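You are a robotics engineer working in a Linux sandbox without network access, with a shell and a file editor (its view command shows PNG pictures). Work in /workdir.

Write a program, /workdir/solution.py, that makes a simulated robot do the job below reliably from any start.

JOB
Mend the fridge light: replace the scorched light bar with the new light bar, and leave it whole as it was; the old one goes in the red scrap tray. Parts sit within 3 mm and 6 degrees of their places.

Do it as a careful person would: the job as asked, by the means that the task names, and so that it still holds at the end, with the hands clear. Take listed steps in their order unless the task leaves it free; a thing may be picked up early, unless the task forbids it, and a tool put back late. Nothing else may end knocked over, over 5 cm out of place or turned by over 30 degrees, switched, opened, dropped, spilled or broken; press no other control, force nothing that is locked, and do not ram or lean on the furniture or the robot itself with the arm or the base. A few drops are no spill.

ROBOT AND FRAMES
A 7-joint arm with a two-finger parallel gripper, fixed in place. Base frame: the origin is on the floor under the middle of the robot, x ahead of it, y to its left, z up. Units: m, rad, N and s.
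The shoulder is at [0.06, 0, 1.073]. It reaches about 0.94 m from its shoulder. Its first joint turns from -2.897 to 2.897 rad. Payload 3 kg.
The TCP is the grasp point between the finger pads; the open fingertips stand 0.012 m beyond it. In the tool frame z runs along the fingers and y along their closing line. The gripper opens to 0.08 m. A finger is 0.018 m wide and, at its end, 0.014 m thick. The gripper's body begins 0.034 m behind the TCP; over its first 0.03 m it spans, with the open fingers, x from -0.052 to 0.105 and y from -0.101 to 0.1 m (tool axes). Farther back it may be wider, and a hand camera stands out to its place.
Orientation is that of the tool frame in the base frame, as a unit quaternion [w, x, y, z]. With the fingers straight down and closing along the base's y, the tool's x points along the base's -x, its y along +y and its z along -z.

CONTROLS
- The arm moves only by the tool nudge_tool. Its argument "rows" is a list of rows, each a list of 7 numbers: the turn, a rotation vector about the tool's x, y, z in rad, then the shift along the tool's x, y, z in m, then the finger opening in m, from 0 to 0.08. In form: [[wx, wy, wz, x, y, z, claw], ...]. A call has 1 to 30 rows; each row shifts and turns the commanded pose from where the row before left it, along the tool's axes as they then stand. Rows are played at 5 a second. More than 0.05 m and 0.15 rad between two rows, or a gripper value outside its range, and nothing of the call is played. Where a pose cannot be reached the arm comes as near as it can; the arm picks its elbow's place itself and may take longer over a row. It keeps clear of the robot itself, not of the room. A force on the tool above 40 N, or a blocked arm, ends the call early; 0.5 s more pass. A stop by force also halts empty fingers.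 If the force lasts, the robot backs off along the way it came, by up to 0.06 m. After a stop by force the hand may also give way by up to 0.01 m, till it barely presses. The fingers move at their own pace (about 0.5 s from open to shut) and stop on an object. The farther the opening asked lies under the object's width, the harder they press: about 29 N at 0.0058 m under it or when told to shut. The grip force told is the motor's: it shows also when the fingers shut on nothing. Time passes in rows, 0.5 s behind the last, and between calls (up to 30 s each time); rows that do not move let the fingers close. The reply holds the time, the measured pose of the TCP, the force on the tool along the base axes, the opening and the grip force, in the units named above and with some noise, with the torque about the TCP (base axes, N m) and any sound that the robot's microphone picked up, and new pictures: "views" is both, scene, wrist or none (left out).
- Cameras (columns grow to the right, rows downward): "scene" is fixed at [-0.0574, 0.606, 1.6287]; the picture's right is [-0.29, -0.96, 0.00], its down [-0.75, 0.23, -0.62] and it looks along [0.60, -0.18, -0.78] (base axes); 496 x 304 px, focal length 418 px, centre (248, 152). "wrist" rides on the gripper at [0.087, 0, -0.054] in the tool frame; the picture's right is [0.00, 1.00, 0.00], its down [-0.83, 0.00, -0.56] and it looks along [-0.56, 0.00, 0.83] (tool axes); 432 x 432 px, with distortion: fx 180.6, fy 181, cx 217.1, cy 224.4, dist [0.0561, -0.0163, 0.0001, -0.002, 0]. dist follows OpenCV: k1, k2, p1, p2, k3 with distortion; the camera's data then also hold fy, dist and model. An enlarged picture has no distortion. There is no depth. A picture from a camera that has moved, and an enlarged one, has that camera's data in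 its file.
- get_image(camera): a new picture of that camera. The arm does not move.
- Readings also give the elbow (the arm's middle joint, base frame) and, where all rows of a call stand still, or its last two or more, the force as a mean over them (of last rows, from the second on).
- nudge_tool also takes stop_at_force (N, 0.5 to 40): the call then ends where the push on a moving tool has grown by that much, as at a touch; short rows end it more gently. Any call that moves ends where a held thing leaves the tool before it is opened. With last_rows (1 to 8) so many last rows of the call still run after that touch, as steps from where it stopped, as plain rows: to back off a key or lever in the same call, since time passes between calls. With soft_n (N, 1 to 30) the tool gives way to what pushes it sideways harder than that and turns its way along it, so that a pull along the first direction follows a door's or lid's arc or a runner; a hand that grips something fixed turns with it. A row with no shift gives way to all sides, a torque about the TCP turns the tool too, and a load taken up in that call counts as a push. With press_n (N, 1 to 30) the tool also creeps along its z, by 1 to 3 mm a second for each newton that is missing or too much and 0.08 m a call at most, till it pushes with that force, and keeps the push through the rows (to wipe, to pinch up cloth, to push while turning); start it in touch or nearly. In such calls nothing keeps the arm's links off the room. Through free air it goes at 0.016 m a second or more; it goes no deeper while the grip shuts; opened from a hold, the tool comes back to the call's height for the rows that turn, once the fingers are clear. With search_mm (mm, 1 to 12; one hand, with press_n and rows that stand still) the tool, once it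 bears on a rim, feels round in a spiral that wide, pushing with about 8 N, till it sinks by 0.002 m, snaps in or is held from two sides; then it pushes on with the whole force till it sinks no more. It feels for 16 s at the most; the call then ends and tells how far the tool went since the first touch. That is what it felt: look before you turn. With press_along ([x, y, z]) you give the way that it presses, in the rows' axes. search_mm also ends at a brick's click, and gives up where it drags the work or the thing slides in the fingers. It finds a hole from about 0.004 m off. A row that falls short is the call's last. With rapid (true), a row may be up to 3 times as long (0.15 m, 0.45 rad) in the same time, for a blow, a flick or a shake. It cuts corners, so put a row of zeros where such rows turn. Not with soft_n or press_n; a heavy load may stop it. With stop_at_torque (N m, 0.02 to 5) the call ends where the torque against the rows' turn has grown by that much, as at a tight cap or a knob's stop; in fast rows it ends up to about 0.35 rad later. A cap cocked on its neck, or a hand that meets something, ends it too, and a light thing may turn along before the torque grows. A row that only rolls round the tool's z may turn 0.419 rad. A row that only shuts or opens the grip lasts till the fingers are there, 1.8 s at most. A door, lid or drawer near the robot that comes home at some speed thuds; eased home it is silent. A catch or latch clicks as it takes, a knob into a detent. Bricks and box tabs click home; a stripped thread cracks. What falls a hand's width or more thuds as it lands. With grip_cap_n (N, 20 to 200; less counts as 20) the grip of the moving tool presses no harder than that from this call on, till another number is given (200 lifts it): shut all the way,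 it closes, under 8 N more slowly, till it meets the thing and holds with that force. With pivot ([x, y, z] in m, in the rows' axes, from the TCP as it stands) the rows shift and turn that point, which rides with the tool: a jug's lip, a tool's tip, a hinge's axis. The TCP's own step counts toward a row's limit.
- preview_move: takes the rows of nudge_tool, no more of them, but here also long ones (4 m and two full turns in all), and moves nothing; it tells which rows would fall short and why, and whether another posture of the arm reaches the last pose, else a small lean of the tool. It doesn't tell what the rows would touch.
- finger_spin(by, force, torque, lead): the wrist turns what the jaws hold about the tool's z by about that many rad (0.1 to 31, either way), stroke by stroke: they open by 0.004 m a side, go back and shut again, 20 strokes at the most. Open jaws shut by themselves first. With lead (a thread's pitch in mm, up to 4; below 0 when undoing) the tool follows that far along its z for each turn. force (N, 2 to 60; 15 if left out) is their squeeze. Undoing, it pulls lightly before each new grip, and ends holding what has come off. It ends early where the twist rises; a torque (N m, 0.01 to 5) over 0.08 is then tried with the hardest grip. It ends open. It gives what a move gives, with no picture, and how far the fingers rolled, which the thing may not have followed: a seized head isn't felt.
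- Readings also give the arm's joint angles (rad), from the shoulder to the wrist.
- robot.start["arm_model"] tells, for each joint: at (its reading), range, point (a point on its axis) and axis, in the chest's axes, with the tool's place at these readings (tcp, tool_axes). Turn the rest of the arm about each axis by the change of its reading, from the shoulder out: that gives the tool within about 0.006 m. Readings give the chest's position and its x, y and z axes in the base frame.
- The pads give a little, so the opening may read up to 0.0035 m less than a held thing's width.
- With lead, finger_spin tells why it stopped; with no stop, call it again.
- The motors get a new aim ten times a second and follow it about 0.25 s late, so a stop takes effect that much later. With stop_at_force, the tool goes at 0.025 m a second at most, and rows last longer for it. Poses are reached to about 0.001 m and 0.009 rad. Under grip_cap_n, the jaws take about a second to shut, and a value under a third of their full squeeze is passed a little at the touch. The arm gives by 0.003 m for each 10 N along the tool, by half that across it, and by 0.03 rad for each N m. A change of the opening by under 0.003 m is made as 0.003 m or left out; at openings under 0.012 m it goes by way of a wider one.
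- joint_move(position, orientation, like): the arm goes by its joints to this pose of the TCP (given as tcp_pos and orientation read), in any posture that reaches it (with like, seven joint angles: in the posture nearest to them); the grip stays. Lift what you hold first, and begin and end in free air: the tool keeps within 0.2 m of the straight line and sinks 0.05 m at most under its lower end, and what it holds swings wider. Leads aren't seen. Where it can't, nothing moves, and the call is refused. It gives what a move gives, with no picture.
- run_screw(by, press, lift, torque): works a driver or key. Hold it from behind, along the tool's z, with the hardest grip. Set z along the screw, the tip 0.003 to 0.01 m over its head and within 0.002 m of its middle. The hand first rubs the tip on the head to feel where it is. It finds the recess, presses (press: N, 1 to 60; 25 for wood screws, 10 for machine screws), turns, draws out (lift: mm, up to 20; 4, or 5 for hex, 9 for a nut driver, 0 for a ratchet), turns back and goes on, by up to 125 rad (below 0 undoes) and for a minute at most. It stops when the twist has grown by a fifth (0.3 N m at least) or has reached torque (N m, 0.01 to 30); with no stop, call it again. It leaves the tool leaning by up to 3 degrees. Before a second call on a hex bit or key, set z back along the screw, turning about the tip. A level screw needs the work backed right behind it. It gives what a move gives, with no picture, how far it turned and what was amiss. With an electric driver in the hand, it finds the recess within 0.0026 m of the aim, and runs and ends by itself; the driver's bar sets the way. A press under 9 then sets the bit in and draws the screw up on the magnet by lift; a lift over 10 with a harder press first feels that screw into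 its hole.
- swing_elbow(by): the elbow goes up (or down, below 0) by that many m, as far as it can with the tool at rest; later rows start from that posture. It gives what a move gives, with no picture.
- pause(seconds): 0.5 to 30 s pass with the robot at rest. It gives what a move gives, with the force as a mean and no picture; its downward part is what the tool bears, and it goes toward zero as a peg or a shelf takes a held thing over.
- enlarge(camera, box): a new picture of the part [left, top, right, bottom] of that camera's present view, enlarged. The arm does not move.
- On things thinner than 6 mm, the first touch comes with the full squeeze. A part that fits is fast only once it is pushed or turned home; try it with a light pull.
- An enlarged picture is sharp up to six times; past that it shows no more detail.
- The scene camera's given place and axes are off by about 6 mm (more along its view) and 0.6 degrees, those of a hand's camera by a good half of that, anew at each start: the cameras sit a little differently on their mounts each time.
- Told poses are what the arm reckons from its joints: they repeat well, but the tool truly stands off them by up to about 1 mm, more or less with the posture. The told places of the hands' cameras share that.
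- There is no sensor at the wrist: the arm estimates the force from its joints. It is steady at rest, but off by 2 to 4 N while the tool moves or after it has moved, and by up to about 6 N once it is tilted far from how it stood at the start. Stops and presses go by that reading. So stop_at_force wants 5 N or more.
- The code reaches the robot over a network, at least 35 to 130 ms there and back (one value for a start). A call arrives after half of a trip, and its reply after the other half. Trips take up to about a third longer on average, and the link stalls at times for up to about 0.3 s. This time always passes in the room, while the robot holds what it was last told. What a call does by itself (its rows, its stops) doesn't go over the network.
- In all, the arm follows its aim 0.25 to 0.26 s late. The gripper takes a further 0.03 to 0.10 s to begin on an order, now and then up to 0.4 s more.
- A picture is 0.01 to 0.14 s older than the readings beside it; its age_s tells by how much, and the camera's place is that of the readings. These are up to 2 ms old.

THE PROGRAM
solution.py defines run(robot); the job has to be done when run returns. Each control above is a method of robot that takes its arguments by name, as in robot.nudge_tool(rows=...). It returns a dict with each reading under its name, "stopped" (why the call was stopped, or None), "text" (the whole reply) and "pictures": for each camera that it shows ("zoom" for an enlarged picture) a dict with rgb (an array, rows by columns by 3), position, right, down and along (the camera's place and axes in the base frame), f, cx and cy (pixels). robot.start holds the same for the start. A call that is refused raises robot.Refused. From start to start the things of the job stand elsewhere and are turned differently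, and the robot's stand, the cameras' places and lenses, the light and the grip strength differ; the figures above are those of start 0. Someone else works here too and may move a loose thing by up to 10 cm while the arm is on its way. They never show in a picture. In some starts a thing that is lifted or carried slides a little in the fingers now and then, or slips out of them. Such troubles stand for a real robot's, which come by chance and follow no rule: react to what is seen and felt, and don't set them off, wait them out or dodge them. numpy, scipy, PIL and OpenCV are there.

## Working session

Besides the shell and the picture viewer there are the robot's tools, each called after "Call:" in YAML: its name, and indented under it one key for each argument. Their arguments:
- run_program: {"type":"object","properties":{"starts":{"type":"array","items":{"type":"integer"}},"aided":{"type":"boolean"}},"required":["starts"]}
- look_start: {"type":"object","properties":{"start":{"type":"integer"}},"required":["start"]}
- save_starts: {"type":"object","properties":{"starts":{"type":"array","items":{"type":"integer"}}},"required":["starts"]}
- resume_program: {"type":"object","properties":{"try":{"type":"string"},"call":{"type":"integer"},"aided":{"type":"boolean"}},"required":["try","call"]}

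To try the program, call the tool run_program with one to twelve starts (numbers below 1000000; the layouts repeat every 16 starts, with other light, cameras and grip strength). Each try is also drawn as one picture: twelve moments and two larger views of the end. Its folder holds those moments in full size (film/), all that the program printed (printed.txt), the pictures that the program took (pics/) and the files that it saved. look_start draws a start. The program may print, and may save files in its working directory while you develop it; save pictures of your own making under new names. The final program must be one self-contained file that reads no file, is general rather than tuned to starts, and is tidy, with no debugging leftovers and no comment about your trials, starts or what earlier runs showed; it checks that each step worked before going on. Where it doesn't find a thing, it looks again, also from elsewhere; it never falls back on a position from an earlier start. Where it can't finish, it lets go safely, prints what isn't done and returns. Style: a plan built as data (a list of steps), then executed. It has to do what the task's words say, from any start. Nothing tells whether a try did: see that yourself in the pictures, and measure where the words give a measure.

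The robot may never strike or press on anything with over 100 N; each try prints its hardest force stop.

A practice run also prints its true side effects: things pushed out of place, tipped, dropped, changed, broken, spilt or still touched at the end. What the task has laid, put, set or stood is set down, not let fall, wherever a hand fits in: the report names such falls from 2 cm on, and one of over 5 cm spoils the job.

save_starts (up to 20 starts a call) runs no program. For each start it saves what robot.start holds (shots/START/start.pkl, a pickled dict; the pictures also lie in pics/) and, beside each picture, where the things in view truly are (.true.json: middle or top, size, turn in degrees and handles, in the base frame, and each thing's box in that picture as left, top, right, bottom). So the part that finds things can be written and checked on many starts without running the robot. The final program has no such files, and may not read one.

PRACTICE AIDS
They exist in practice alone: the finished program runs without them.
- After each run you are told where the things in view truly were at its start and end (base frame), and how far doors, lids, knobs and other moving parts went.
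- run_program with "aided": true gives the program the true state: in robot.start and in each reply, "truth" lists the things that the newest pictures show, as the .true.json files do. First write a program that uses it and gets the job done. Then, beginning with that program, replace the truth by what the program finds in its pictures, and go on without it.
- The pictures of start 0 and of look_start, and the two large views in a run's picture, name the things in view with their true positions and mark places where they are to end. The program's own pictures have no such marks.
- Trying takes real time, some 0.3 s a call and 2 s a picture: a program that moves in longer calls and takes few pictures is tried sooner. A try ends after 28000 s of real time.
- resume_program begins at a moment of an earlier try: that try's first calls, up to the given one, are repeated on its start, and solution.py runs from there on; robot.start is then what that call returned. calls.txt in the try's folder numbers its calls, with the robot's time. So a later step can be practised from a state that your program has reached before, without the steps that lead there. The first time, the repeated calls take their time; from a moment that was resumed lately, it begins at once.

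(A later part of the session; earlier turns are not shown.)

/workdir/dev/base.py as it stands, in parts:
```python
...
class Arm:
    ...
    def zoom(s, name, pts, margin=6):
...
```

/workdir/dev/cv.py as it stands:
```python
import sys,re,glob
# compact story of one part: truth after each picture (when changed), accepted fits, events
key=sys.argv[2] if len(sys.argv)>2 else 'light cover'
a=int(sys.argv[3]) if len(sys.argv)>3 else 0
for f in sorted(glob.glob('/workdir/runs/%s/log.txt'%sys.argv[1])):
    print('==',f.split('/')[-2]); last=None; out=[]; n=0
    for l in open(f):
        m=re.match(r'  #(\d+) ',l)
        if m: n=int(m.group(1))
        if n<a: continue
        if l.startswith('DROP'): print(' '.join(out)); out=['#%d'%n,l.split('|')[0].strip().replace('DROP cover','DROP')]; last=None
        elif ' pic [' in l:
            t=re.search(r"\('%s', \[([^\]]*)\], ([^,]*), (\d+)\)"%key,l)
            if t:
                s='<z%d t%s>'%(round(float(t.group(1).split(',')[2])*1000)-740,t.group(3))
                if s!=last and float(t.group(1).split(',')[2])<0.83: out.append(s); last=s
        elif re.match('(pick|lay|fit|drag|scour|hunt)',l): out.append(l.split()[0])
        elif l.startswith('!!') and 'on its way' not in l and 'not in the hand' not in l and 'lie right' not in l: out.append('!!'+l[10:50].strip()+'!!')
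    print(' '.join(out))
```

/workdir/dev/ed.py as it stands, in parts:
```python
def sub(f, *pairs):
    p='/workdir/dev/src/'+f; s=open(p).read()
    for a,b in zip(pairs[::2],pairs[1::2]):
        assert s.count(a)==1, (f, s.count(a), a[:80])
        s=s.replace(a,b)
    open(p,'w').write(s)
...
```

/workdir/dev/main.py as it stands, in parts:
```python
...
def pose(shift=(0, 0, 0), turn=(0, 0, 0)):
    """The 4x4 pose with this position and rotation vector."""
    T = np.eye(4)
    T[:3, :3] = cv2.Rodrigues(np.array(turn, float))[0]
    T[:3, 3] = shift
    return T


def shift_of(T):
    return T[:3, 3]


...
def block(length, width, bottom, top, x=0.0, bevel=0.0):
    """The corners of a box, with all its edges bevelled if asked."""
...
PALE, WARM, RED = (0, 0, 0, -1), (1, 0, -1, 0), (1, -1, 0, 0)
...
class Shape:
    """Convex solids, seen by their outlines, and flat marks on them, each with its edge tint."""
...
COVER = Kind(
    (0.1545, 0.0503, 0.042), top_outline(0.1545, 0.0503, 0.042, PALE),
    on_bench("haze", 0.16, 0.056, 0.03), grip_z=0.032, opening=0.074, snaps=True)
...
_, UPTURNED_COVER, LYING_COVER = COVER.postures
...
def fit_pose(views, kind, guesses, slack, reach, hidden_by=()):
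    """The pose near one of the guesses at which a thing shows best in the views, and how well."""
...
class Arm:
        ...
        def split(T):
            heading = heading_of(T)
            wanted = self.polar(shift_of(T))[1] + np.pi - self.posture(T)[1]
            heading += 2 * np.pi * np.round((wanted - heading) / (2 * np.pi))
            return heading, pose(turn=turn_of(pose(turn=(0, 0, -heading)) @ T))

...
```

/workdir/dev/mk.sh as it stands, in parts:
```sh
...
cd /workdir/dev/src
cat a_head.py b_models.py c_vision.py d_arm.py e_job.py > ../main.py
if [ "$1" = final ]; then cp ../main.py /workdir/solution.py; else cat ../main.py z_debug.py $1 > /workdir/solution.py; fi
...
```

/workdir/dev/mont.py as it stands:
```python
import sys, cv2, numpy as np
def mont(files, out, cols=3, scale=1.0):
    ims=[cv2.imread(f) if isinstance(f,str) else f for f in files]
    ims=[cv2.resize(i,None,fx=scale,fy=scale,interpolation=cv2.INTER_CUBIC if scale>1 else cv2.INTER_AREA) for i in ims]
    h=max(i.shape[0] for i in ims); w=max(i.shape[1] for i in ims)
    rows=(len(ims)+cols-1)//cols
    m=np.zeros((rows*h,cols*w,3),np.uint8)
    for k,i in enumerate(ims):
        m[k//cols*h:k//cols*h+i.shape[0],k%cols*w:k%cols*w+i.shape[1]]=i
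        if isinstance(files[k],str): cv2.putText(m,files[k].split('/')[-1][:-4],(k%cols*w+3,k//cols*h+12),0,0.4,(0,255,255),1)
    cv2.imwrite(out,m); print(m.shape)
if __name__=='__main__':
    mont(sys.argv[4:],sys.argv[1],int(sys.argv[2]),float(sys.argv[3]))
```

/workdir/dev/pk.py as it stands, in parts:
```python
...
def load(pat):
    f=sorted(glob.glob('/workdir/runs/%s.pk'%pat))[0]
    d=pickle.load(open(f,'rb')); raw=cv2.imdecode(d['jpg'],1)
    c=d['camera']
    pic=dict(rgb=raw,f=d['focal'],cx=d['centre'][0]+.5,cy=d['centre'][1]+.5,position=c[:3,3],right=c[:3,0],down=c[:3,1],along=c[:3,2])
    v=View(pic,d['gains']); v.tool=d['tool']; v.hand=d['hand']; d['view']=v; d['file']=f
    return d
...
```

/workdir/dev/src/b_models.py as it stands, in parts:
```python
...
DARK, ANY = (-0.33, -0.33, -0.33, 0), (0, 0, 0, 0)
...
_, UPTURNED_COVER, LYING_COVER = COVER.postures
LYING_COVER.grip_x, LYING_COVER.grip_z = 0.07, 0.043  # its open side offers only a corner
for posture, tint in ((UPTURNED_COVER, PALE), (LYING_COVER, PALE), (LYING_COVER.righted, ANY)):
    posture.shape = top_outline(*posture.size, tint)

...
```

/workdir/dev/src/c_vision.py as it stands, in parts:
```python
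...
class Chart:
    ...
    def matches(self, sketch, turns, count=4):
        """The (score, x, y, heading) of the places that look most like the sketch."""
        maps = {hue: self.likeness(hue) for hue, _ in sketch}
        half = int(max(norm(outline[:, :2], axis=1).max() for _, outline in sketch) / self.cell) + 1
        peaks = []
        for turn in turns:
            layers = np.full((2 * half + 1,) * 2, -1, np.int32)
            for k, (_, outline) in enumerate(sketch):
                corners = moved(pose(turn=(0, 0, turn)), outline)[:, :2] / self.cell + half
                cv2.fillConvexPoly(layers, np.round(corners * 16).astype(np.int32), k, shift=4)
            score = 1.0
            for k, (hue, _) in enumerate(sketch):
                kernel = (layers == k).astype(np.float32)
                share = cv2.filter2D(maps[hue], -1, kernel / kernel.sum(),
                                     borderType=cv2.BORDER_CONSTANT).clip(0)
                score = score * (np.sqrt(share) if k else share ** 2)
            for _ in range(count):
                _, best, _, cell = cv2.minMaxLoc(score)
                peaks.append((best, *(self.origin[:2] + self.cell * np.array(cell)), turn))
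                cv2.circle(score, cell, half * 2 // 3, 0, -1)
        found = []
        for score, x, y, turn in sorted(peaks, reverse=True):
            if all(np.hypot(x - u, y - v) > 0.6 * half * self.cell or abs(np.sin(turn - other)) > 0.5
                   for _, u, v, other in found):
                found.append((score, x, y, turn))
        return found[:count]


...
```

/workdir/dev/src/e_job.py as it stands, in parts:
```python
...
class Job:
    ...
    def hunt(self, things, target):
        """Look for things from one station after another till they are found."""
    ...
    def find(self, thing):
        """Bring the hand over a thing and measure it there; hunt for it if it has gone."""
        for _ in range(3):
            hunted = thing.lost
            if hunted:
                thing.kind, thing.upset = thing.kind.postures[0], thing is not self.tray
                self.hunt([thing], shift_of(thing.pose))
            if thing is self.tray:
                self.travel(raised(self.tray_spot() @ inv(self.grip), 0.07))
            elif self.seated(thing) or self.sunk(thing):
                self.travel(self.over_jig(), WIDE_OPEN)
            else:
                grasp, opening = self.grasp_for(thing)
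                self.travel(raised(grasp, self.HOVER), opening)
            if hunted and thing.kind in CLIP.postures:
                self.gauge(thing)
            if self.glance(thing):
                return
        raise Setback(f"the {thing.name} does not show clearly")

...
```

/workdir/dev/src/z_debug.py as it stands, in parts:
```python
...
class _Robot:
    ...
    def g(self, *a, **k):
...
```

Call:
run_program:
  starts: [111,105,107,104]
  aided: true

```text
start 111: the program ran to its end; ended at 450 s after 246 calls; force stops 2, the hardest at 40 N; side effects: none; picture: runs/037_start111/film.png
truly, at the start (base frame, m): new light bar middle [0.592, 0.335, 0.746], turned 106.0 degrees; reflector middle [0.485, 0.4, 0.792], turned -90.0 degrees; diffuser middle [0.485, 0.4, 0.802], turned -90.0 degrees; push clip middle [0.485, 0.456, 0.804], turned -90.0 degrees; push clip middle [0.485, 0.344, 0.804], turned -90.0 degrees; light cover middle [0.485, 0.4, 0.795], turned -90.0 degrees; scorched light bar middle [0.485, 0.4, 0.78], turned -90.0 degrees; red scrap tray top [0.649, 0.105, 0.744], turned 16.0 degrees; scrap tray middle [0.649, 0.105, 0.752], turned 16.0 degrees
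truly, at the end (base frame, m): new light bar middle [0.592, 0.335, 0.746], turned 106.0 degrees; reflector middle [0.485, 0.4, 0.792], turned -90.0 degrees; diffuser middle [0.485, 0.4, 0.802], turned -90.0 degrees; push clip middle [0.485, 0.456, 0.804], turned -90.0 degrees; push clip middle [0.485, 0.344, 0.804], turned -90.0 degrees; light cover middle [0.485, 0.4, 0.795], turned 90.0 degrees; scorched light bar middle [0.485, 0.4, 0.78], turned -90.0 degrees; red scrap tray top [0.649, 0.105, 0.744], turned 16.0 degrees
calls 246 pics 57 ['the arm was stopped on its way', 'the cover is not in the hand', 'the cover does not lie right', 'the cover does not lie right', 'the arm was stopped on its way', 'the cover is not in the hand', 'the arm was stopped on its way', 'the cover is not in the hand', 'the cover does not lie right', 'the cover does not lie right', 'the arm was stopped on its way', 'the cover is not in the hand', 'the cover does not lie right', 'the arm was stopped on its way', 'the cover is not in the hand', 'the cover does not lie right', 'the cover does not lie right', 'the arm was stopped on its way', 'the cover is not in the hand']

start 105: the program ran to its end; ended at 832 s after 392 calls; force stops 0; side effects: none; picture: runs/037_start105/film.png
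truly, at the start (base frame, m): new light bar middle [0.307, 0.55, 0.746], turned -134.0 degrees; reflector middle [0.307, 0.732, 0.792], turned -45.0 degrees; diffuser middle [0.307, 0.732, 0.802], turned -45.0 degrees; push clip middle [0.268, 0.772, 0.804], turned -45.0 degrees; light cover middle [0.307, 0.732, 0.795], turned -45.0 degrees; scorched light bar middle [0.307, 0.732, 0.78], turned -45.0 degrees; red scrap tray top [0.543, 0.554, 0.744], turned 119.0 degrees
truly, at the end (base frame, m): new light bar middle [0.307, 0.55, 0.746], turned -134.0 degrees; reflector middle [0.307, 0.732, 0.792], turned -45.0 degrees; diffuser middle [0.307, 0.732, 0.802], turned -45.0 degrees; push clip middle [0.268, 0.772, 0.804], turned -45.0 degrees; push clip middle [0.347, 0.692, 0.804], turned -45.0 degrees; light cover middle [0.186, 0.666, 0.761], turned 107.0 degrees; scorched light bar middle [0.307, 0.732, 0.78], turned -45.0 degrees; red scrap tray top [0.543, 0.554, 0.744], turned 119.0 degrees
Stopped: the cover does not show clearly.
Not done: a; b.
calls 392 pics 167 ['the arm was stopped on its way', 'the cover is not in the hand', 'the arm was stopped on its way', 'the cover is not in the hand', 'the cover does not lie right', 'the cover does not lie right', 'the arm was stopped on its way', 'the cover is not in the hand', 'the arm was stopped on its way', 'the cover is not in the hand', 'the cover does not lie right', 'the cover does not lie right', 'the arm was stopped on its way', 'the cover is not in the hand', 'the arm was stopped on its way', 'the cover is not in the hand', 'the cover does not show clearly', 'the cover does not show clearly', 'the cover does not show clearly', 'the cover does not show clearly', 'the cover does not show clearly',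 'the cover does not show clearly', 'the cover does not show clearly', 'the cover does not show clearly', 'the cover does not show clearly', 'the cover does not show clearly', 'the cover does not show clearly', 'the cover does not show clearly', 'the cover does not show clearly', 'the cover does not show clearly']

start 107: the program ran to its end; ended at 255 s after 147 calls; force stops 0; side effects: none; picture: runs/037_start107/film.png
truly, at the start (base frame, m): new light bar middle [0.717, 0.165, 0.746], turned -167.0 degrees; reflector middle [0.485, 0.5, 0.792], turned -90.0 degrees; diffuser middle [0.485, 0.5, 0.802], turned -90.0 degrees; push clip middle [0.485, 0.556, 0.804], turned -90.0 degrees; push clip middle [0.485, 0.444, 0.804], turned -90.0 degrees; light cover middle [0.485, 0.5, 0.795], turned -90.0 degrees; red scrap tray top [0.364, 0.325, 0.744], turned -75.0 degrees; scrap tray middle [0.364, 0.325, 0.752], turned -75.0 degrees; leaflet middle [0.726, 0.506, 0.873], turned -91.0 degrees
truly, at the end (base frame, m): new light bar middle [0.717, 0.165, 0.746], turned -167.0 degrees; reflector middle [0.485, 0.5, 0.792], turned -90.0 degrees; diffuser middle [0.484, 0.5, 0.802], turned -90.0 degrees; push clip middle [0.485, 0.556, 0.804], turned -90.0 degrees; push clip middle [0.485, 0.444, 0.804], turned -90.0 degrees; light cover middle [0.292, 0.58, 0.761], turned 151.0 degrees; scorched light bar middle [0.485, 0.5, 0.78], turned -90.0 degrees; red scrap tray top [0.364, 0.325, 0.744], turned -75.0 degrees; scrap tray middle [0.364, 0.325, 0.752], turned -75.0 degrees; leaflet middle [0.726, 0.506, 0.873], turned -91.0 degrees
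Stopped: could not find the cover.
Not done: a; b; a; b; a; b.
calls 147 pics 71 ['the arm was stopped on its way', 'the cover is not in the hand', 'the cover does not lie right', 'the cover does not lie right', 'the arm was stopped on its way', 'the cover is not in the hand', 'the cover does not lie right', 'the arm was stopped on its way', 'the cover is not in the hand', 'could not find the cover']

start 104: the program ran to its end; ended at 908 s after 371 calls; force stops 0; side effects: none; picture: runs/037_start104/film.png
truly, at the start (base frame, m): new light bar middle [0.43, 0.579, 0.746], turned 43.0 degrees; reflector middle [0.131, 0.626, 0.792], turned -45.0 degrees; diffuser middle [0.131, 0.626, 0.802], turned -45.0 degrees; push clip middle [0.091, 0.665, 0.804], turned -45.0 degrees; push clip middle [0.17, 0.586, 0.804], turned -45.0 degrees; light cover middle [0.131, 0.626, 0.795], turned -45.0 degrees; scorched light bar middle [0.131, 0.626, 0.78], turned -45.0 degrees; red scrap tray top [0.27, 0.483, 0.744], turned -147.0 degrees; scrap tray middle [0.27, 0.483, 0.752], turned -147.0 degrees
truly, at the end (base frame, m): new light bar middle [0.43, 0.579, 0.746], turned 43.0 degrees; reflector middle [0.131, 0.626, 0.792], turned -45.0 degrees; diffuser middle [0.131, 0.625, 0.802], turned -45.0 degrees; push clip middle [0.091, 0.665, 0.804], turned -45.0 degrees; push clip middle [0.17, 0.586, 0.804], turned -45.0 degrees; light cover middle [0.05, 0.532, 0.761], turned 113.0 degrees; scorched light bar middle [0.131, 0.626, 0.78], turned -45.0 degrees; red scrap tray top [0.27, 0.483, 0.744], turned -147.0 degrees; scrap tray middle [0.27, 0.483, 0.752], turned -147.0 degrees; leaflet middle [0.27, 0.85, 0.873], turned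 -31.0 degrees
Stopped: the cover does not show clearly.
Not done: a; b.
calls 371 pics 169 ['the arm was stopped on its way', 'the cover is not in the hand', 'the cover does not lie right', 'the cover does not lie right', 'the arm was stopped on its way', 'the cover is not in the hand', 'the arm was stopped on its way', 'the cover is not in the hand', 'the cover does not lie right', 'the arm was stopped on its way', 'the cover is not in the hand', 'the arm was stopped on its way', 'the cover is not in the hand', 'the cover does not show clearly', 'the cover does not show clearly', 'the cover does not show clearly', 'the cover does not show clearly', 'the cover does not show clearly', 'the cover does not show clearly', 'the cover does not show clearly', 'the cover does not show clearly', 'the cover does not show clearly', 'the cover does not show clearly', 'the cover does not show clearly', 'the cover does not show clearly', 'the cover does not show clearly', 'the cover does not show clearly']
```

```bash
cd /workdir && python3 dev/cv.py "037*" | sed -E 's/( hunt)+/ hunt/g; s/(!!cover does not show clearly!!( hunt)? ?)+/!!unclear!! /g' | cut -c1-220; for s in 105 104; do n=$(grep -n DROP runs/037_start$s/log.txt | tail -1 | cut -d: -f1); tail -n +$n runs/037_start$s/log.txt | grep -v "LEAF\|white\|^  #.* t[0-9]" | sed -E "s/\('(new light bar|reflector|diffuser|push clip|scorched light bar|scrap tray)'[^)]*\) ?//g; s/  moved.*//" | head -24 | cut -c1-200; done; grep -h "above 40" runs/037_start111/log.txt | cut -c1-250
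```

```text
== 037_start104
hunt <z55 t0> hunt pick lay
#24 DROP -0.1 -78.6 78.0 hunt pick lay <z77 t90> pick lay <z21 t0> hunt pick fit
#66 DROP -246.6 -97.5 78.0 hunt <z21 t0> pick fit <z55 t0> pick lay
#95 DROP -0.1 -98.3 78.3 hunt <z21 t0> pick lay <z73 t7> <z21 t0> pick fit
#128 DROP 8.7 -137.8 65.1 hunt <z21 t0> pick fit <z55 t0> pick lay
#157 DROP -0.5 -39.5 78.4 hunt <z21 t180> hunt !!the cover does not show clearly!! hunt !!the cover does not show clearly!! hunt !!the cover does not show clearly!! hunt !!the cover does not show clearly!! hunt !!the cov
== 037_start105
hunt <z55 t0> hunt pick <z56 t0> pick lay
#34 DROP -8.4 -78.5 78.3 hunt pick lay <z77 t90> pick lay <z21 t0> hunt pick fit
#78 DROP 259.6 -114.2 78.0 hunt <z21 t0> pick fit <z55 t0> pick lay
#107 DROP -6.9 -78.8 77.6 hunt <z21 t180> pick lay <z77 t90> pick lay <z21 t0> hunt pick fit
#149 DROP 258.4 -112.7 65.0 hunt <z21 t0> pick fit <z55 t0> pick lay
#178 DROP -4.1 -39.8 78.1 hunt <z21 t180> hunt !!the cover does not show clearly!! hunt !!the cover does not show clearly!! hunt !!the cover does not show clearly!! hunt !!the cover does not show clearly!! hunt !!the cov
== 037_start107
hunt <z55 t0> hunt pick lay
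#24 DROP -23.5 -51.7 78.3 hunt <z25 t90> pick lay <z77 t90> pick lay pick hunt pick lay <z21 t180> pick lay hunt !!ould not find the cover!!
== 037_start111
hunt <z55 t0> hunt pick lay
#24 DROP -0.4 -78.5 77.8 hunt pick lay <z77 t90> pick lay <z21 t0> hunt pick fit
#66 DROP 135.4 -114.9 78.0 hunt <z21 t0> pick fit <z55 t0> pick lay
#96 DROP -0.4 -78.4 77.8 hunt pick lay <z77 t90> pick lay <z21 t0> hunt pick fit
#138 DROP 89.7 -76.5 78.0 hunt <z21 t0> pick lay <z72 t7> <z21 t0> pick fit <z55 t0> pick lay
#182 DROP -0.3 -58.7 78.1 hunt pick lay <z77 t90> pick lay <z21 t0> hunt pick
#223 DROP 134.7 -114.3 38.5 hunt <z21 t0> pick fit <z55 t0>
DROP cover -4.1 -39.8 78.1 | -0 -1 0
!! Setback the arm was stopped on its way
move cover bench (cpu 26.3)
!! Setback the cover is not in the hand
move cover bench (cpu 26.3)
find cover (cpu 26.3)
hunt (cpu 26.3)
  #183 pic [0, 0, 432, 432] ('light cover', [0.186, 0.666, 0.761], 107.0, 180) 
    matches haze [[0.262, 0.181, 0.663, 2.0], [0.186, 0.299, 0.723, 2.4], [0.184, 0.321, 0.711, 1.7], [0.178, 0.324, 0.686, 3.0], [0.163, 0.226, 0.738, 0.6], [0.16, 0.281, 0.751, 3.0], [0.139, 0.184, 
  #184 pic [193, 81, 297, 185] ('light cover', [0.186, 0.666, 0.761], 107.0, 180) 
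    fit COVER sup 0.61  at -40.2 -133.2 0.1 | 0 -0 2656
  #186 pic [145, 166, 277, 298] ('light cover', [0.186, 0.666, 0.761], 107.0, 180) 
    fit COVER sup 0.14  at -39.6 -132.7 0.5 | 3 -1 2656
    fit UPTURNED_COVER sup 0.14  at -39.6 -132.7 0.5 | 3 -1 2656
    fit LYING_COVER sup 0.05  at -4.9 -151.7 1.4 | 0 1 -486
hunt (cpu 29.0)
  #188 pic [0, 0, 432, 432] ('light cover', [0.186, 0.666, 0.761], 107.0, 180) 
    matches haze [[0.214, 0.18, 0.663, 2.0], [0.186, 0.325, 0.711, 1.7], [0.173, 0.235, 0.746, 0.5], [0.169, 0.285, 0.751, 2.9], [0.162, 0.327, 0.683, 3.0], [0.149, 0.265, 0.756, 1.6], [0.136, 0.33, 0
  #189 pic [167, 109, 261, 203] ('light cover', [0.186, 0.666, 0.761], 107.0, 180) 
    fit COVER sup 1.00  at -39.3 -132.3 0.2 | -0 -1 2656
  #191 pic [144, 166, 276, 298] ('light cover', [0.186, 0.666, 0.761], 107.0, 180) 
    fit COVER sup 0.14  at -39.6 -132.8 0.8 | 2 -1 2656
    fit UPTURNED_COVER sup 0.14  at -39.6 -132.8 0.8 | 2 -1 2656
    fit LYING_COVER sup 0.05  at -4.9 -151.7 2.0 | 1 1 -486
DROP cover -0.5 -39.5 78.4 | 1 1 -0
!! Setback the arm was stopped on its way
move cover bench (cpu 240.2)
!! Setback the cover is not in the hand
move cover bench (cpu 240.2)
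find cover (cpu 240.2)
hunt (cpu 240.2)
  #162 pic [0, 0, 432, 432] ('light cover', [0.05, 0.532, 0.761], 113.0, 180) 
    matches haze [[0.285, 0.047, 0.529, 2.1], [0.175, 0.122, 0.617, 2.4], [0.162, 0.062, 0.617, 1.0], [0.129, 0.169, 0.594, 0.1], [0.127, 0.114, 0.617, 1.8], [0.116, 0.179, 0.599, 0.8], [0.105, 0.094,
  #163 pic [178, 70, 292, 184] ('light cover', [0.05, 0.532, 0.761], 113.0, 180) 
    fit COVER sup 1.00  at 8.6 -122.3 0.7 | 0 -0 2756
  #165 pic [141, 186, 295, 340] ('light cover', [0.05, 0.532, 0.761], 113.0, 180) 
    fit COVER sup 0.18  at 9.0 -123.0 0.9 | 1 -0 2756
    fit UPTURNED_COVER sup 0.18  at 9.0 -123.0 0.9 | 1 -0 2756
    fit LYING_COVER sup 0.09  at 29.7 -133.0 0.7 | 0 -0 2757
hunt (cpu 245.2)
  #167 pic [0, 0, 432, 432] ('light cover', [0.05, 0.532, 0.761], 113.0, 180) 
    matches haze [[0.252, 0.046, 0.528, 2.1], [0.177, 0.063, 0.621, 1.0], [0.16, 0.126, 0.606, 2.8], [0.141, 0.146, 0.606, 1.7], [0.13, 0.171, 0.596, 0.2], [0.119, 0.178, 0.598, 0.8], [0.114, 0.093, 0
  #168 pic [167, 104, 267, 204] ('light cover', [0.05, 0.532, 0.761], 113.0, 180) 
    fit COVER sup 0.99  at 8.3 -122.1 0.7 | 1 -1 2755
  #170 pic [140, 185, 296, 341] ('light cover', [0.05, 0.532, 0.761], 113.0, 180) 
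    fit COVER sup 0.18  at 8.8 -123.1 0.9 | 1 -1 2756
    fit UPTURNED_COVER sup 0.18  at 8.8 -123.1 0.9 | 1 -1 2756
    fit LYING_COVER sup 0.08  at 31.0 -132.0 1.0 | 0 0 -357
```

```bash
cd /workdir && n=$(grep -n "^lay" runs/037_start107/log.txt | tail -1 | cut -d: -f1); tail -n +$n runs/037_start107/log.txt | grep -v "LEAF\|white\|UPTURNED" | sed -E "s/\('(new light bar|reflector|diffuser|push clip|scorched light bar|scrap tray)'[^)]*\) ?//g; s/  moved.*//; s/ err .* F / F /" | head -24 | cut -c1-200; python3 dev/mont.py pics/m1.png 3 1.0 $(ls runs/037_start105/fit/186_*_COVER.jpg | head -1) $(ls runs/037_start104/fit/165_*_COVER.jpg | head -1)  $(ls runs/036_start111/fit/188_*_COVER.jpg | head -1); grep -h "force on the tool" runs/037_start111/log.txt | cut -c1-290
```

```text
lay (cpu 27.8)
  #104 t188.7 n30  at -22.2 -132.9 193.0 | -408 818 874  F [-0.7, 0.0, 2.5] w0.0/0 g29 q7 -1.91,0.82,1.06 stopped in row 26: the held thing left the tool; the commanded pose is now the measured one 
!! Setback the arm was stopped on its way
move cover bench (cpu 27.9)
  #105 t190.1 n2  at -22.0 -132.5 192.6 | -410 819 874  F [-0.6, 0.1, 2.1] w73.8/74 g0 q7 -1.91,0.82,1.06  
!! Setback the cover is not in the hand
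move cover bench (cpu 27.9)
find cover (cpu 27.9)
hunt (cpu 27.9)
  #106 t195.5 n24  at 64.8 -184.5 359.5 | 14 235 -458  F [0.4, -0.4, 0.9] w80.1/80 g0 q7 0.13,0.84,2.47  
  #107 pic [0, 0, 432, 432] ('light cover', [0.292, 0.58, 0.761], 151.0, 180) 
    matches haze [[0.199, 0.467, 0.492, 2.0], [0.161, 0.462, 0.52, 1.0], [0.16, 0.315, 0.56, 2.1], [0.138, 0.487, 0.452, 2.6], [0.119, 0.462, 0.552, 2.6], [0.113, 0.49, 0.557, 0.4], [0.11, 0.317, 0.53
  #108 pic [184, 119, 274, 209] ('light cover', [0.292, 0.58, 0.761], 151.0, 180) 
    fit COVER sup 0.02  at -63.3 -175.2 0.0 | 0 0 -2451
    fit LYING_COVER sup 0.02  at -56.3 -163.2 -0.0 | 0 -0 573
  #109 pic [170, 101, 272, 203] ('light cover', [0.292, 0.58, 0.761], 151.0, 180) 
    fit COVER sup 0.06  at -10.3 -171.1 -0.0 | 0 0 2646
    fit LYING_COVER sup 0.06  at -3.1 -170.1 -0.0 | -0 0 -494
  #110 pic [94, 39, 332, 277] ('light cover', [0.292, 0.58, 0.761], 151.0, 180) 
  #111 t201.4 n10  at -84.2 -284.6 300.1 | 29 225 -236  F [0.1, -0.1, 0.0] w80.1/80 g0 q7 -0.08,0.72,2.41  
  #112 pic [0, 0, 432, 432] ('light cover', [0.292, 0.58, 0.761], 151.0, 180) 
    matches haze [[0.208, 0.445, 0.54, 1.2], [0.172, 0.647, 0.672, 0.8], [0.169, 0.465, 0.532, 0.6], [0.16, 0.44, 0.527, 1.8], [0.138, 0.312, 0.567, 2.3], [0.127, 0.63, 0.637, 1.4], [0.11, 0.485, 0.54
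  #113 pic [0, 47, 140, 187] ('light cover', [0.292, 0.58, 0.761], 151.0, 180) 
    fit COVER sup 0.00  at -39.2 -40.2 -0.0 | -0 0 2862
(432, 1296, 3)
  #93 t171.6 n5  at -0.4 0.1 66.2 | -1 1 -1  err 0.5 0.1 0.2 | -1 1 -1  F [1.0, 0.6, 1.7] w50.4/0 g35 q7 -0.62,0.55,0.28 stopped in row 1: the force on the tool passed its limit at 40 N (the readings are from after the stop); the commanded pose is now the measured one 
  #179 t320.9 n5  at -0.8 0.1 65.8 | -1 1 -0  err -0.0 0.0 -0.2 | -1 1 -0  F [0.6, -1.2, 1.9] w60.1/0 g1 q7 -0.58,0.56,0.34 stopped in row 1: the force on the tool passed its limit at 40 N (the readings are from after the stop); the commanded pose is now the measured one 
```

View /workdir/pics/m1.png

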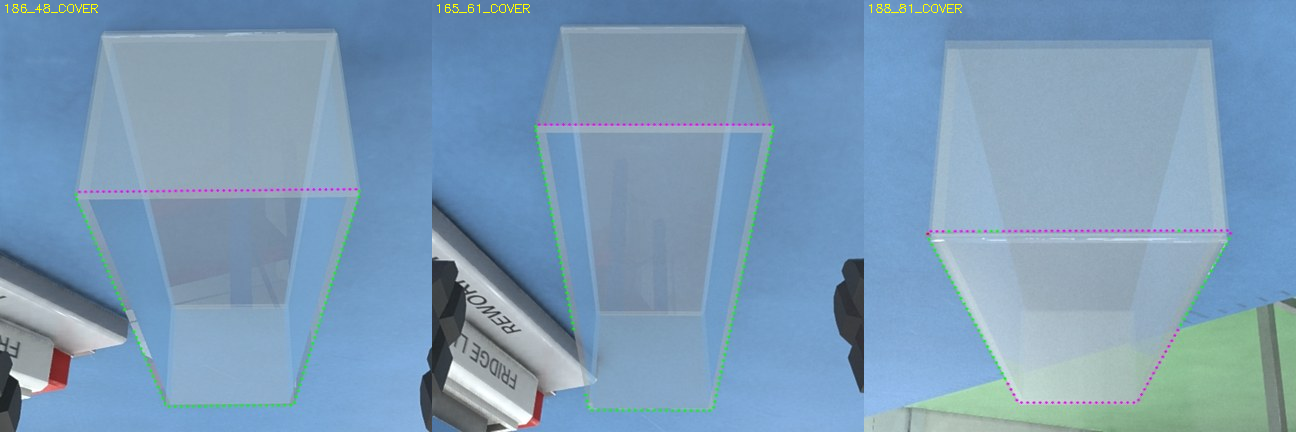

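```bash
cd /workdir/dev && cat > t_c.py <<'EOF'
from pk import *
import os,re
seen=set()
box=lambda k: replace(k,shape=Shape([(block(*k.size[:2],0.0005,k.size[2]-0.0005),PALE)]))
kinds=[COVER,box(COVER),LYING_COVER,box(LYING_COVER)]
cnt={}
for f in sorted(glob.glob('/workdir/runs/03[367]_*/fit/*_COVER.pk')):
    key=(f.split('/')[3],int(os.path.basename(f)[:3]))
    if key in seen: continue
    d=pickle.load(open(f,'rb'))
    t=[t for t in d.get('truth') or [] if t['name']=='light cover']
    if not t or t[0]['centre'][2]>0.77 or d['more']: continue
    t=t[0]; g=d['guess']
    if norm(g[:2,3]-t['centre'][:2])>0.035 or d['slack'][0]!=0.02: continue
    seen.add(key); ck=(key[0],tuple(t['centre']),d['reach']); cnt[ck]=cnt.get(ck,0)+1
    if cnt[ck]>1 or t['tilt']==0 and d['sup']>0.9 and len(seen)%6: continue
    d=load(f[len('/workdir/runs/'):-3]); out=[]
    gs=[g@pose((0,y,0)) for y in ((0,0.01,-0.01) if d['reach']>0.01 else (0,))]
    for kind in kinds:
        T,s=fit_pose([d['view']],kind,gs,d['slack'],d['reach'],d['hidden'])
        out.append('%.2f e%4.1f'%(s,1000*norm(T[:2,3]-t['centre'][:2])))
    print(key[0][1:3]+key[0][9:],key[1],'far ' if d['reach']>0.01 else 'near','t%3d'%t['tilt'],' | '.join(out))
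EOF
python3 t_c.py; cd ..; ls runs/037_start107/pics | grep -E "^(10[789]|11[0-9])" | head; python3 dev/mont.py pics/m1.png 3 1.0 $(ls runs/037_start107/pics/*zoom.png | sed -n '28,33p')
```

```text
33107 32 near t  0 0.84 e 1.0 | 1.00 e 0.4 | 0.51 e 2.3 | 0.39 e 1.9
33108 220 far  t180 0.45 e 3.3 | 1.00 e 2.6 | 0.35 e 2.8 | 0.34 e 1.4
33108 242 near t180 0.96 e 2.6 | 0.56 e 3.3 | 0.55 e 1.4 | 0.42 e 2.3
33108 251 far  t180 0.97 e 1.5 | 0.99 e 0.9 | 0.43 e 5.4 | 0.35 e14.1
33108 264 near t180 1.00 e 0.7 | 0.61 e 3.4 | 0.70 e 2.2 | 0.62 e 3.9
33108 276 near t180 1.00 e 0.3 | 0.58 e 3.6 | 0.55 e 2.0 | 0.43 e 4.2
36108 96 far  t180 1.00 e 1.0 | 0.62 e 3.1 | 0.39 e 5.0 | 0.35 e10.8
36108 99 near t180 0.37 e 8.2 | 0.37 e 8.2 | 0.52 e 3.0 | 0.52 e 3.0
36108 108 far  t180 1.00 e 1.0 | 0.68 e 0.3 | 0.37 e18.6 | 0.21 e 1.6
36108 125 near t180 1.00 e 0.5 | 1.00 e 0.5 | 0.81 e 3.1 | 0.81 e 3.1
36108 149 near t  0 0.29 e 0.7 | 0.87 e 0.5 | 0.29 e14.8 | 0.26 e 0.2
36108 152 far  t  0 1.00 e 0.7 | 0.76 e 0.7 | 0.50 e 7.7 | 0.45 e 1.4
36108 195 far  t180 1.00 e 0.5 | 0.42 e 2.8 | 0.38 e 2.1 | 0.67 e 3.9
36108 197 near t180 1.00 e 0.9 | 1.00 e 0.9 | 0.23 e 1.1 | 0.23 e 1.1
36108 238 near t  0 1.00 e 0.3 | 0.59 e 3.4 | 0.53 e 2.3 | 0.44 e 4.0
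36111 55 near t  0 0.15 e 1.4 | 0.84 e 1.1 | 0.07 e 0.8 | 0.23 e 0.8
36111 77 far  t  0 1.00 e 0.7 | 0.50 e 0.6 | 0.43 e 6.5 | 0.44 e 0.7
36111 79 near t  0 0.86 e 0.5 | 0.58 e 3.5 | 0.51 e 2.5 | 0.39 e 3.8
36111 109 far  t  0 0.07 e23.3 | 0.10 e18.7 | 0.05 e23.5 | 0.09 e23.5
36111 134 far  t 90 0.39 e 2.1 | 0.43 e 7.2 | 1.00 e 0.7 | 0.43 e 7.1
36111 136 near t 90 0.33 e 3.9 | 0.33 e 3.9 | 1.00 e 0.5 | 1.00 e 0.5
36111 159 near t176 0.07 e 1.1 | 0.83 e 1.2 | 0.06 e 6.0 | 0.23 e 0.3
36111 162 far  t176 1.00 e 0.7 | 0.59 e 0.6 | 0.44 e 6.0 | 0.61 e 2.3
36111 248 far  t 90 0.46 e 8.3 | 0.54 e 3.8 | 1.00 e 1.0 | 0.65 e 0.9
36111 250 near t 90 0.30 e 4.1 | 0.30 e 4.1 | 0.54 e 0.7 | 0.54 e 0.7
37104 55 near t  0 0.46 e 1.0 | 0.77 e 0.6 | 0.48 e14.7 | 0.23 e 0.9
37104 58 far  t  0 1.00 e 1.5 | 0.94 e 1.5 | 0.49 e 6.8 | 0.45 e 1.5
37104 104 far  t  0 0.12 e21.3 | 0.14 e29.9 | 0.12 e21.1 | 0.14 e27.5
37104 163 far  t180 1.00 e 1.6 | 0.56 e 8.6 | 0.55 e 3.1 | 0.34 e 4.6
37104 165 near t180 0.18 e 0.8 | 1.00 e 0.7 | 0.09 e22.5 | 0.19 e 0.6
37105 67 near t  0 0.44 e 0.6 | 0.36 e 0.9 | 0.42 e15.1 | 0.73 e14.7
37105 86 near t  0 1.00 e 1.3 | 0.77 e 4.1 | 0.53 e 0.9 | 0.45 e 3.9
37105 113 far  t180 0.98 e 0.3 | 0.43 e 3.7 | 0.42 e 2.2 | 0.24 e 3.7
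37105 115 near t180 0.84 e 0.4 | 0.84 e 0.4 | 0.83 e 2.8 | 0.83 e 2.8
37105 138 near t  0 0.33 e 1.1 | 0.34 e 0.3 | 0.03 e36.6 | 0.73 e15.5
37105 184 far  t180 0.61 e 1.2 | 0.92 e 0.8 | 0.45 e 3.2 | 0.52 e 4.8
37105 186 near t180 0.14 e 0.5 | 1.00 e 1.1 | 0.05 e39.8 | 0.38 e 2.4
37107 30 far  t 90 0.15 e 4.3 | 0.17 e14.7 | 0.66 e 1.3 | 0.04 e15.3
37107 32 near t 90 0.32 e 4.7 | 0.32 e 4.7 | 0.73 e 0.9 | 0.73 e 0.9
37107 57 near t180 1.00 e 1.8 | 1.00 e 1.8 | 0.17 e 2.1 | 0.17 e 2.1
37107 68 far  t180 0.49 e 8.5 | 0.67 e 6.7 | 0.38 e15.3 | 0.42 e 5.9
37107 97 near t180 1.00 e 0.2 | 1.00 e 0.2 | 0.94 e 7.3 | 0.17 e15.5
37107 108 far  t180 0.02 e23.8 | 0.37 e34.8 | 0.02 e37.4 | 0.12 e34.7
37111 55 near t  0 0.16 e 1.7 | 0.85 e 1.0 | 0.07 e 4.5 | 0.23 e 0.4
37111 72 far  t  0 1.00 e 0.2 | 0.48 e 0.3 | 0.45 e 5.8 | 0.08 e 4.0
37111 127 near t  0 0.08 e 1.0 | 0.85 e 0.9 | 0.07 e 3.1 | 0.25 e 0.9
37111 144 far  t  0 1.00 e 0.6 | 0.47 e 0.5 | 0.48 e 7.2 | 0.40 e 1.1
37111 213 near t  0 0.08 e 0.9 | 0.85 e 0.2 | 0.07 e 1.6 | 0.25 e 1.0
107_zoom.json
107_zoom.png
114_zoom.json
114_zoom.png
(864, 1296, 3)
```

```bash
cd /workdir/dev && sed -i 's/^box=lambda.*/box=lambda k: replace(k,shape=Shape([(block(*k.size[:2],0.0005,k.size[2]-0.0005),PALE)],[(rect(*k.size[:2],k.size[2]-0.0005),PALE)]))/' t_c.py && python3 t_c.py | awk '{print}' | grep -v "t  0 1.00\|t180 1.00"
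```

```text
33107 32 near t  0 0.84 e 1.0 | 0.70 e 0.4 | 0.51 e 2.3 | 0.67 e 1.6
33108 220 far  t180 0.45 e 3.3 | 0.35 e 2.6 | 0.35 e 2.8 | 0.32 e 2.8
33108 242 near t180 0.96 e 2.6 | 0.75 e 2.7 | 0.55 e 1.4 | 0.50 e 1.5
33108 251 far  t180 0.97 e 1.5 | 0.74 e 0.8 | 0.43 e 5.4 | 0.34 e14.2
36108 99 near t180 0.37 e 8.2 | 0.37 e 8.2 | 0.52 e 3.0 | 0.53 e 3.3
36108 149 near t  0 0.29 e 0.7 | 0.44 e 0.6 | 0.29 e14.8 | 0.32 e 0.2
36111 55 near t  0 0.15 e 1.4 | 0.43 e 1.1 | 0.07 e 0.8 | 0.28 e 0.8
36111 79 near t  0 0.86 e 0.5 | 0.72 e 0.5 | 0.51 e 2.5 | 0.24 e 1.1
36111 109 far  t  0 0.07 e23.3 | 0.11 e 7.0 | 0.05 e23.5 | 0.04 e23.4
36111 134 far  t 90 0.39 e 2.1 | 0.23 e 5.8 | 1.00 e 0.7 | 0.68 e 0.5
36111 136 near t 90 0.33 e 3.9 | 0.33 e 3.9 | 1.00 e 0.5 | 1.00 e 0.5
36111 159 near t176 0.07 e 1.1 | 0.43 e 1.3 | 0.06 e 6.0 | 0.28 e 0.3
36111 162 far  t176 1.00 e 0.7 | 0.80 e 0.7 | 0.44 e 6.0 | 0.53 e 3.0
36111 248 far  t 90 0.46 e 8.3 | 0.40 e 3.8 | 1.00 e 1.0 | 0.82 e 1.1
36111 250 near t 90 0.30 e 4.1 | 0.30 e 4.1 | 0.54 e 0.7 | 0.54 e 0.7
37104 55 near t  0 0.46 e 1.0 | 0.40 e 0.6 | 0.48 e14.7 | 0.28 e 0.9
37104 104 far  t  0 0.12 e21.3 | 0.07 e10.4 | 0.12 e21.1 | 0.06 e27.5
37104 165 near t180 0.18 e 0.8 | 0.50 e 0.7 | 0.09 e22.5 | 0.16 e 0.4
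37105 67 near t  0 0.44 e 0.6 | 0.30 e 1.0 | 0.42 e15.1 | 0.25 e14.6
37105 113 far  t180 0.98 e 0.3 | 0.69 e 0.3 | 0.42 e 2.2 | 0.42 e 2.2
37105 115 near t180 0.84 e 0.4 | 0.83 e 0.5 | 0.83 e 2.8 | 0.83 e 2.8
37105 138 near t  0 0.33 e 1.1 | 0.29 e 0.3 | 0.03 e36.6 | 0.25 e15.4
37105 184 far  t180 0.61 e 1.2 | 0.69 e 0.7 | 0.45 e 3.2 | 0.42 e 5.2
37105 186 near t180 0.14 e 0.5 | 0.51 e 1.1 | 0.05 e39.8 | 0.33 e 2.4
37107 30 far  t 90 0.15 e 4.3 | 0.07 e14.7 | 0.66 e 1.3 | 0.17 e14.5
37107 32 near t 90 0.32 e 4.7 | 0.32 e 4.7 | 0.73 e 0.9 | 0.73 e 0.9
37107 68 far  t180 0.49 e 8.5 | 0.56 e 6.7 | 0.38 e15.3 | 0.39 e 7.4
37107 108 far  t180 0.02 e23.8 | 0.02 e31.1 | 0.02 e37.4 | 0.02 e28.5
37111 55 near t  0 0.16 e 1.7 | 0.44 e 1.2 | 0.07 e 4.5 | 0.29 e 0.4
37111 127 near t  0 0.08 e 1.0 | 0.43 e 1.0 | 0.07 e 3.1 | 0.30 e 0.9
37111 213 near t  0 0.08 e 0.9 | 0.43 e 0.3 | 0.07 e 1.6 | 0.30 e 1.0
```

```bash
cd /workdir && python3 dev/mont.py pics/m1.png 2 1.0 runs/037_start107/pics/107_zoom.png runs/037_start107/pics/114_zoom.png; grep "matches haze" runs/037_start107/log.txt | tail -6 | cut -c1-260
```

```text
(432, 864, 3)
    matches haze [[0.199, 0.467, 0.492, 2.0], [0.161, 0.462, 0.52, 1.0], [0.16, 0.315, 0.56, 2.1], [0.138, 0.487, 0.452, 2.6], [0.119, 0.462, 0.552, 2.6], [0.113, 0.49, 0.557, 0.4], [0.11, 0.317, 0.532, 1.5], [0.106, 0.485, 0.447, 0.0]]
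    matches haze [[0.208, 0.445, 0.54, 1.2], [0.172, 0.647, 0.672, 0.8], [0.169, 0.465, 0.532, 0.6], [0.16, 0.44, 0.527, 1.8], [0.138, 0.312, 0.567, 2.3], [0.127, 0.63, 0.637, 1.4], [0.11, 0.485, 0.545, 2.7], [0.106, 0.382, 0.55, 3.1]]
    matches haze [[0.203, 0.297, 0.577, 2.6], [0.178, 0.475, 0.492, 2.0], [0.162, 0.467, 0.502, 1.3], [0.127, 0.495, 0.445, 2.6], [0.122, 0.485, 0.552, 0.7], [0.121, 0.332, 0.547, 2.0], [0.113, 0.29, 0.57, 0.0], [0.105, 0.487, 0.447, 0.0]]
    matches haze [[0.194, 0.465, 0.487, 2.0], [0.185, 0.47, 0.537, 0.8], [0.157, 0.307, 0.56, 2.1], [0.137, 0.482, 0.45, 2.6], [0.136, 0.477, 0.55, 0.2], [0.131, 0.472, 0.547, 2.6], [0.112, 0.487, 0.455, 0.9], [0.111, 0.315, 0.535, 1.5]]
    matches haze [[0.058, 0.352, 0.582, 0.6], [0.058, 0.312, 0.532, 2.1], [0.054, 0.307, 0.502, 1.5], [0.051, 0.342, 0.557, 0.0], [0.045, 0.505, 0.85, 0.8], [0.045, 0.567, 0.97, 0.8], [0.045, 0.442, 0.73, 0.8], [0.045, 0.502, 0.845, 1.4]]
    matches haze [[0.153, 0.475, 0.45, 2.2], [0.14, 0.472, 0.52, 1.0], [0.128, 0.495, 0.445, 1.0], [0.119, 0.697, 0.167, 0.0], [0.116, 0.495, 0.525, 2.2], [0.107, 0.702, 0.165, 0.6], [0.102, 0.5, 0.44, 2.8], [0.097, 0.5, 0.557, 0.4]]
```

View /workdir/pics/m1.png

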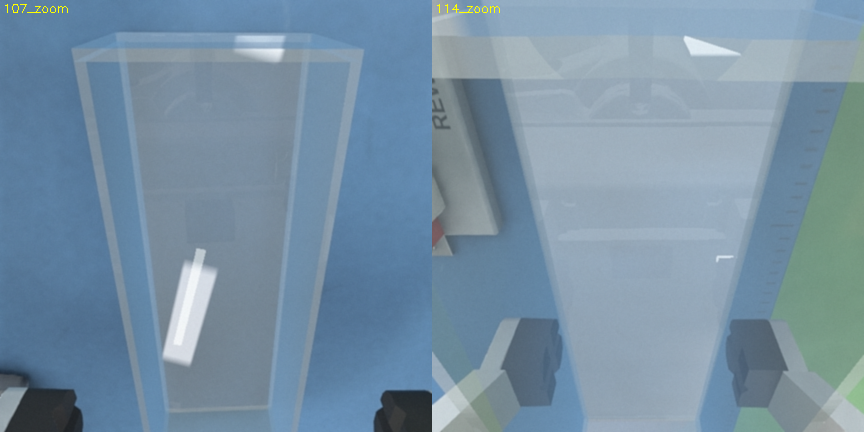

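```bash
cd /workdir && python3 - <<'EOF'
import glob,re,os
L=[l for l in open('runs/037_start107/log.txt') if ' pic [' in l]
P=sorted(glob.glob('runs/037_start107/pics/*zoom.png'))
print(len(L),len(P))
sel=[(l.split()[0],p) for l,p in zip(L,P) if '[0, 0, 432' in l][-6:]
print(sel)
os.system('python3 dev/mont.py pics/m1.png 3 1.0 '+' '.join(p for _,p in sel[:3]))
EOF
grep -A12 "0.203, 0.297" runs/037_start107/log.txt | grep -v "UPT\| pic" | cut -c1-150 | head -8
```

```text
(432, 1296, 3)
71 71
[('#107', 'runs/037_start107/pics/132_zoom.png'), ('#112', 'runs/037_start107/pics/138_zoom.png'), ('#121', 'runs/037_start107/pics/148_zoom.png'), ('#127', 'runs/037_start107/pics/154_zoom.png'), ('#132', 'runs/037_start107/pics/160_zoom.png'), ('#143', 'runs/037_start107/pics/172_zoom.png')]
    matches haze [[0.203, 0.297, 0.577, 2.6], [0.178, 0.475, 0.492, 2.0], [0.162, 0.467, 0.502, 1.3], [0.127, 0.495, 0.445, 2.6], [0.122, 0.485, 0.552
    fit COVER sup 0.33  at -63.3 -186.5 -0.0 | -0 0 -2073  moved -7.7 11.0 -0.0 | -0 -0 40
    fit LYING_COVER sup 0.37  at -56.1 -187.1 -0.0 | -0 0 -2073  moved -10.9 17.5 -0.0 | -0 -0 40
    fit COVER sup 0.01  at -49.5 -139.0 -0.0 | 0 -0 -2626  moved -3.0 -13.4 -0.0 | 0 0 88
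    fit LYING_COVER sup 0.01  at -46.1 -138.2 -0.0 | 0 -0 -2548  moved -6.5 -12.8 -0.0 | 0 0 166
    fit COVER sup 0.06  at -62.0 -187.1 0.0 | -0 0 1367  moved 7.9 -7.2 0.0 | 0 0 -203
    fit LYING_COVER sup 0.03  at -59.9 -186.0 0.0 | 0 0 1414  moved 8.9 -9.3 0.0 | 0 0 -155
```

View /workdir/pics/m1.png

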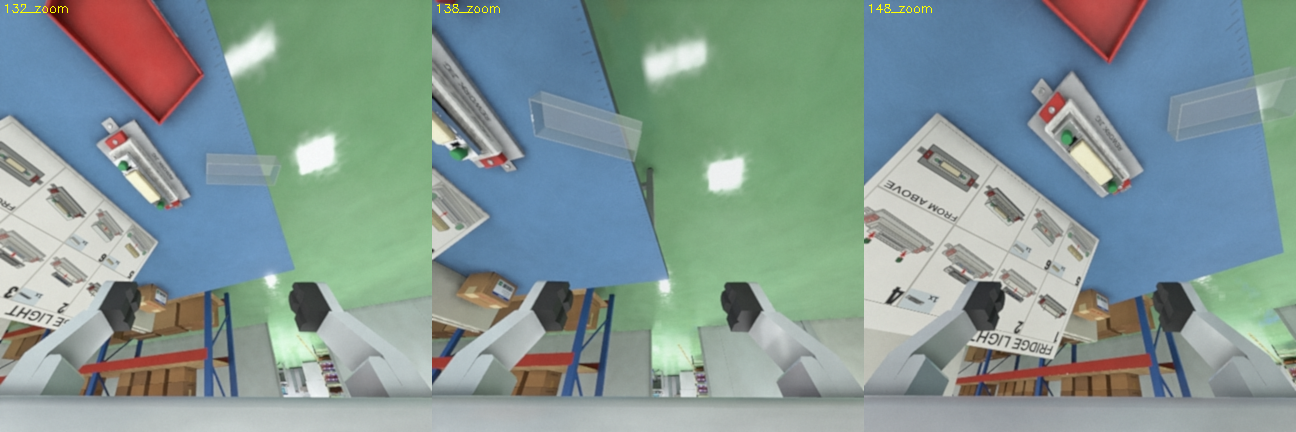

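```bash
cd /workdir && PYTHONPATH=dev python3 - <<'EOF'
from ed import *
sub('b_models.py', '''for posture, tint in ((UPTURNED_COVER, PALE), (LYING_COVER, PALE), (LYING_COVER.righted, ANY)):
''', '''UPTURNED_COVER.shape = Shape([(UPTURNED_COVER.box, PALE)])
for posture, tint in ((LYING_COVER, PALE), (LYING_COVER.righted, ANY)):
''')
sub('c_vision.py', 'score = score * (np.sqrt(share) if k else share ** 2)', 'score = score * (np.sqrt(0.05 + 0.95 * share) if k else share ** 2)')
sub('e_job.py', '''            hunted = thing.lost
            if hunted:
                thing.kind, thing.upset = thing.kind.postures[0], thing is not self.tray
                self.hunt([thing], shift_of(thing.pose))
''', '''            hunted, last = thing.lost, shift_of(thing.pose)
            if hunted:
                thing.kind, thing.upset = thing.kind.postures[0], thing is not self.tray
                self.hunt([thing], last)
                if looks and norm(shift_of(thing.pose) - last) < 0.003:
                    return  # it is still there, and only shows badly from close by
''', '''        for _ in range(3):
            hunted''', '''        for looks in range(3):
            hunted''')
EOF
dev/mk.sh x_run.py
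```

```text
1488 dev/main.py
```

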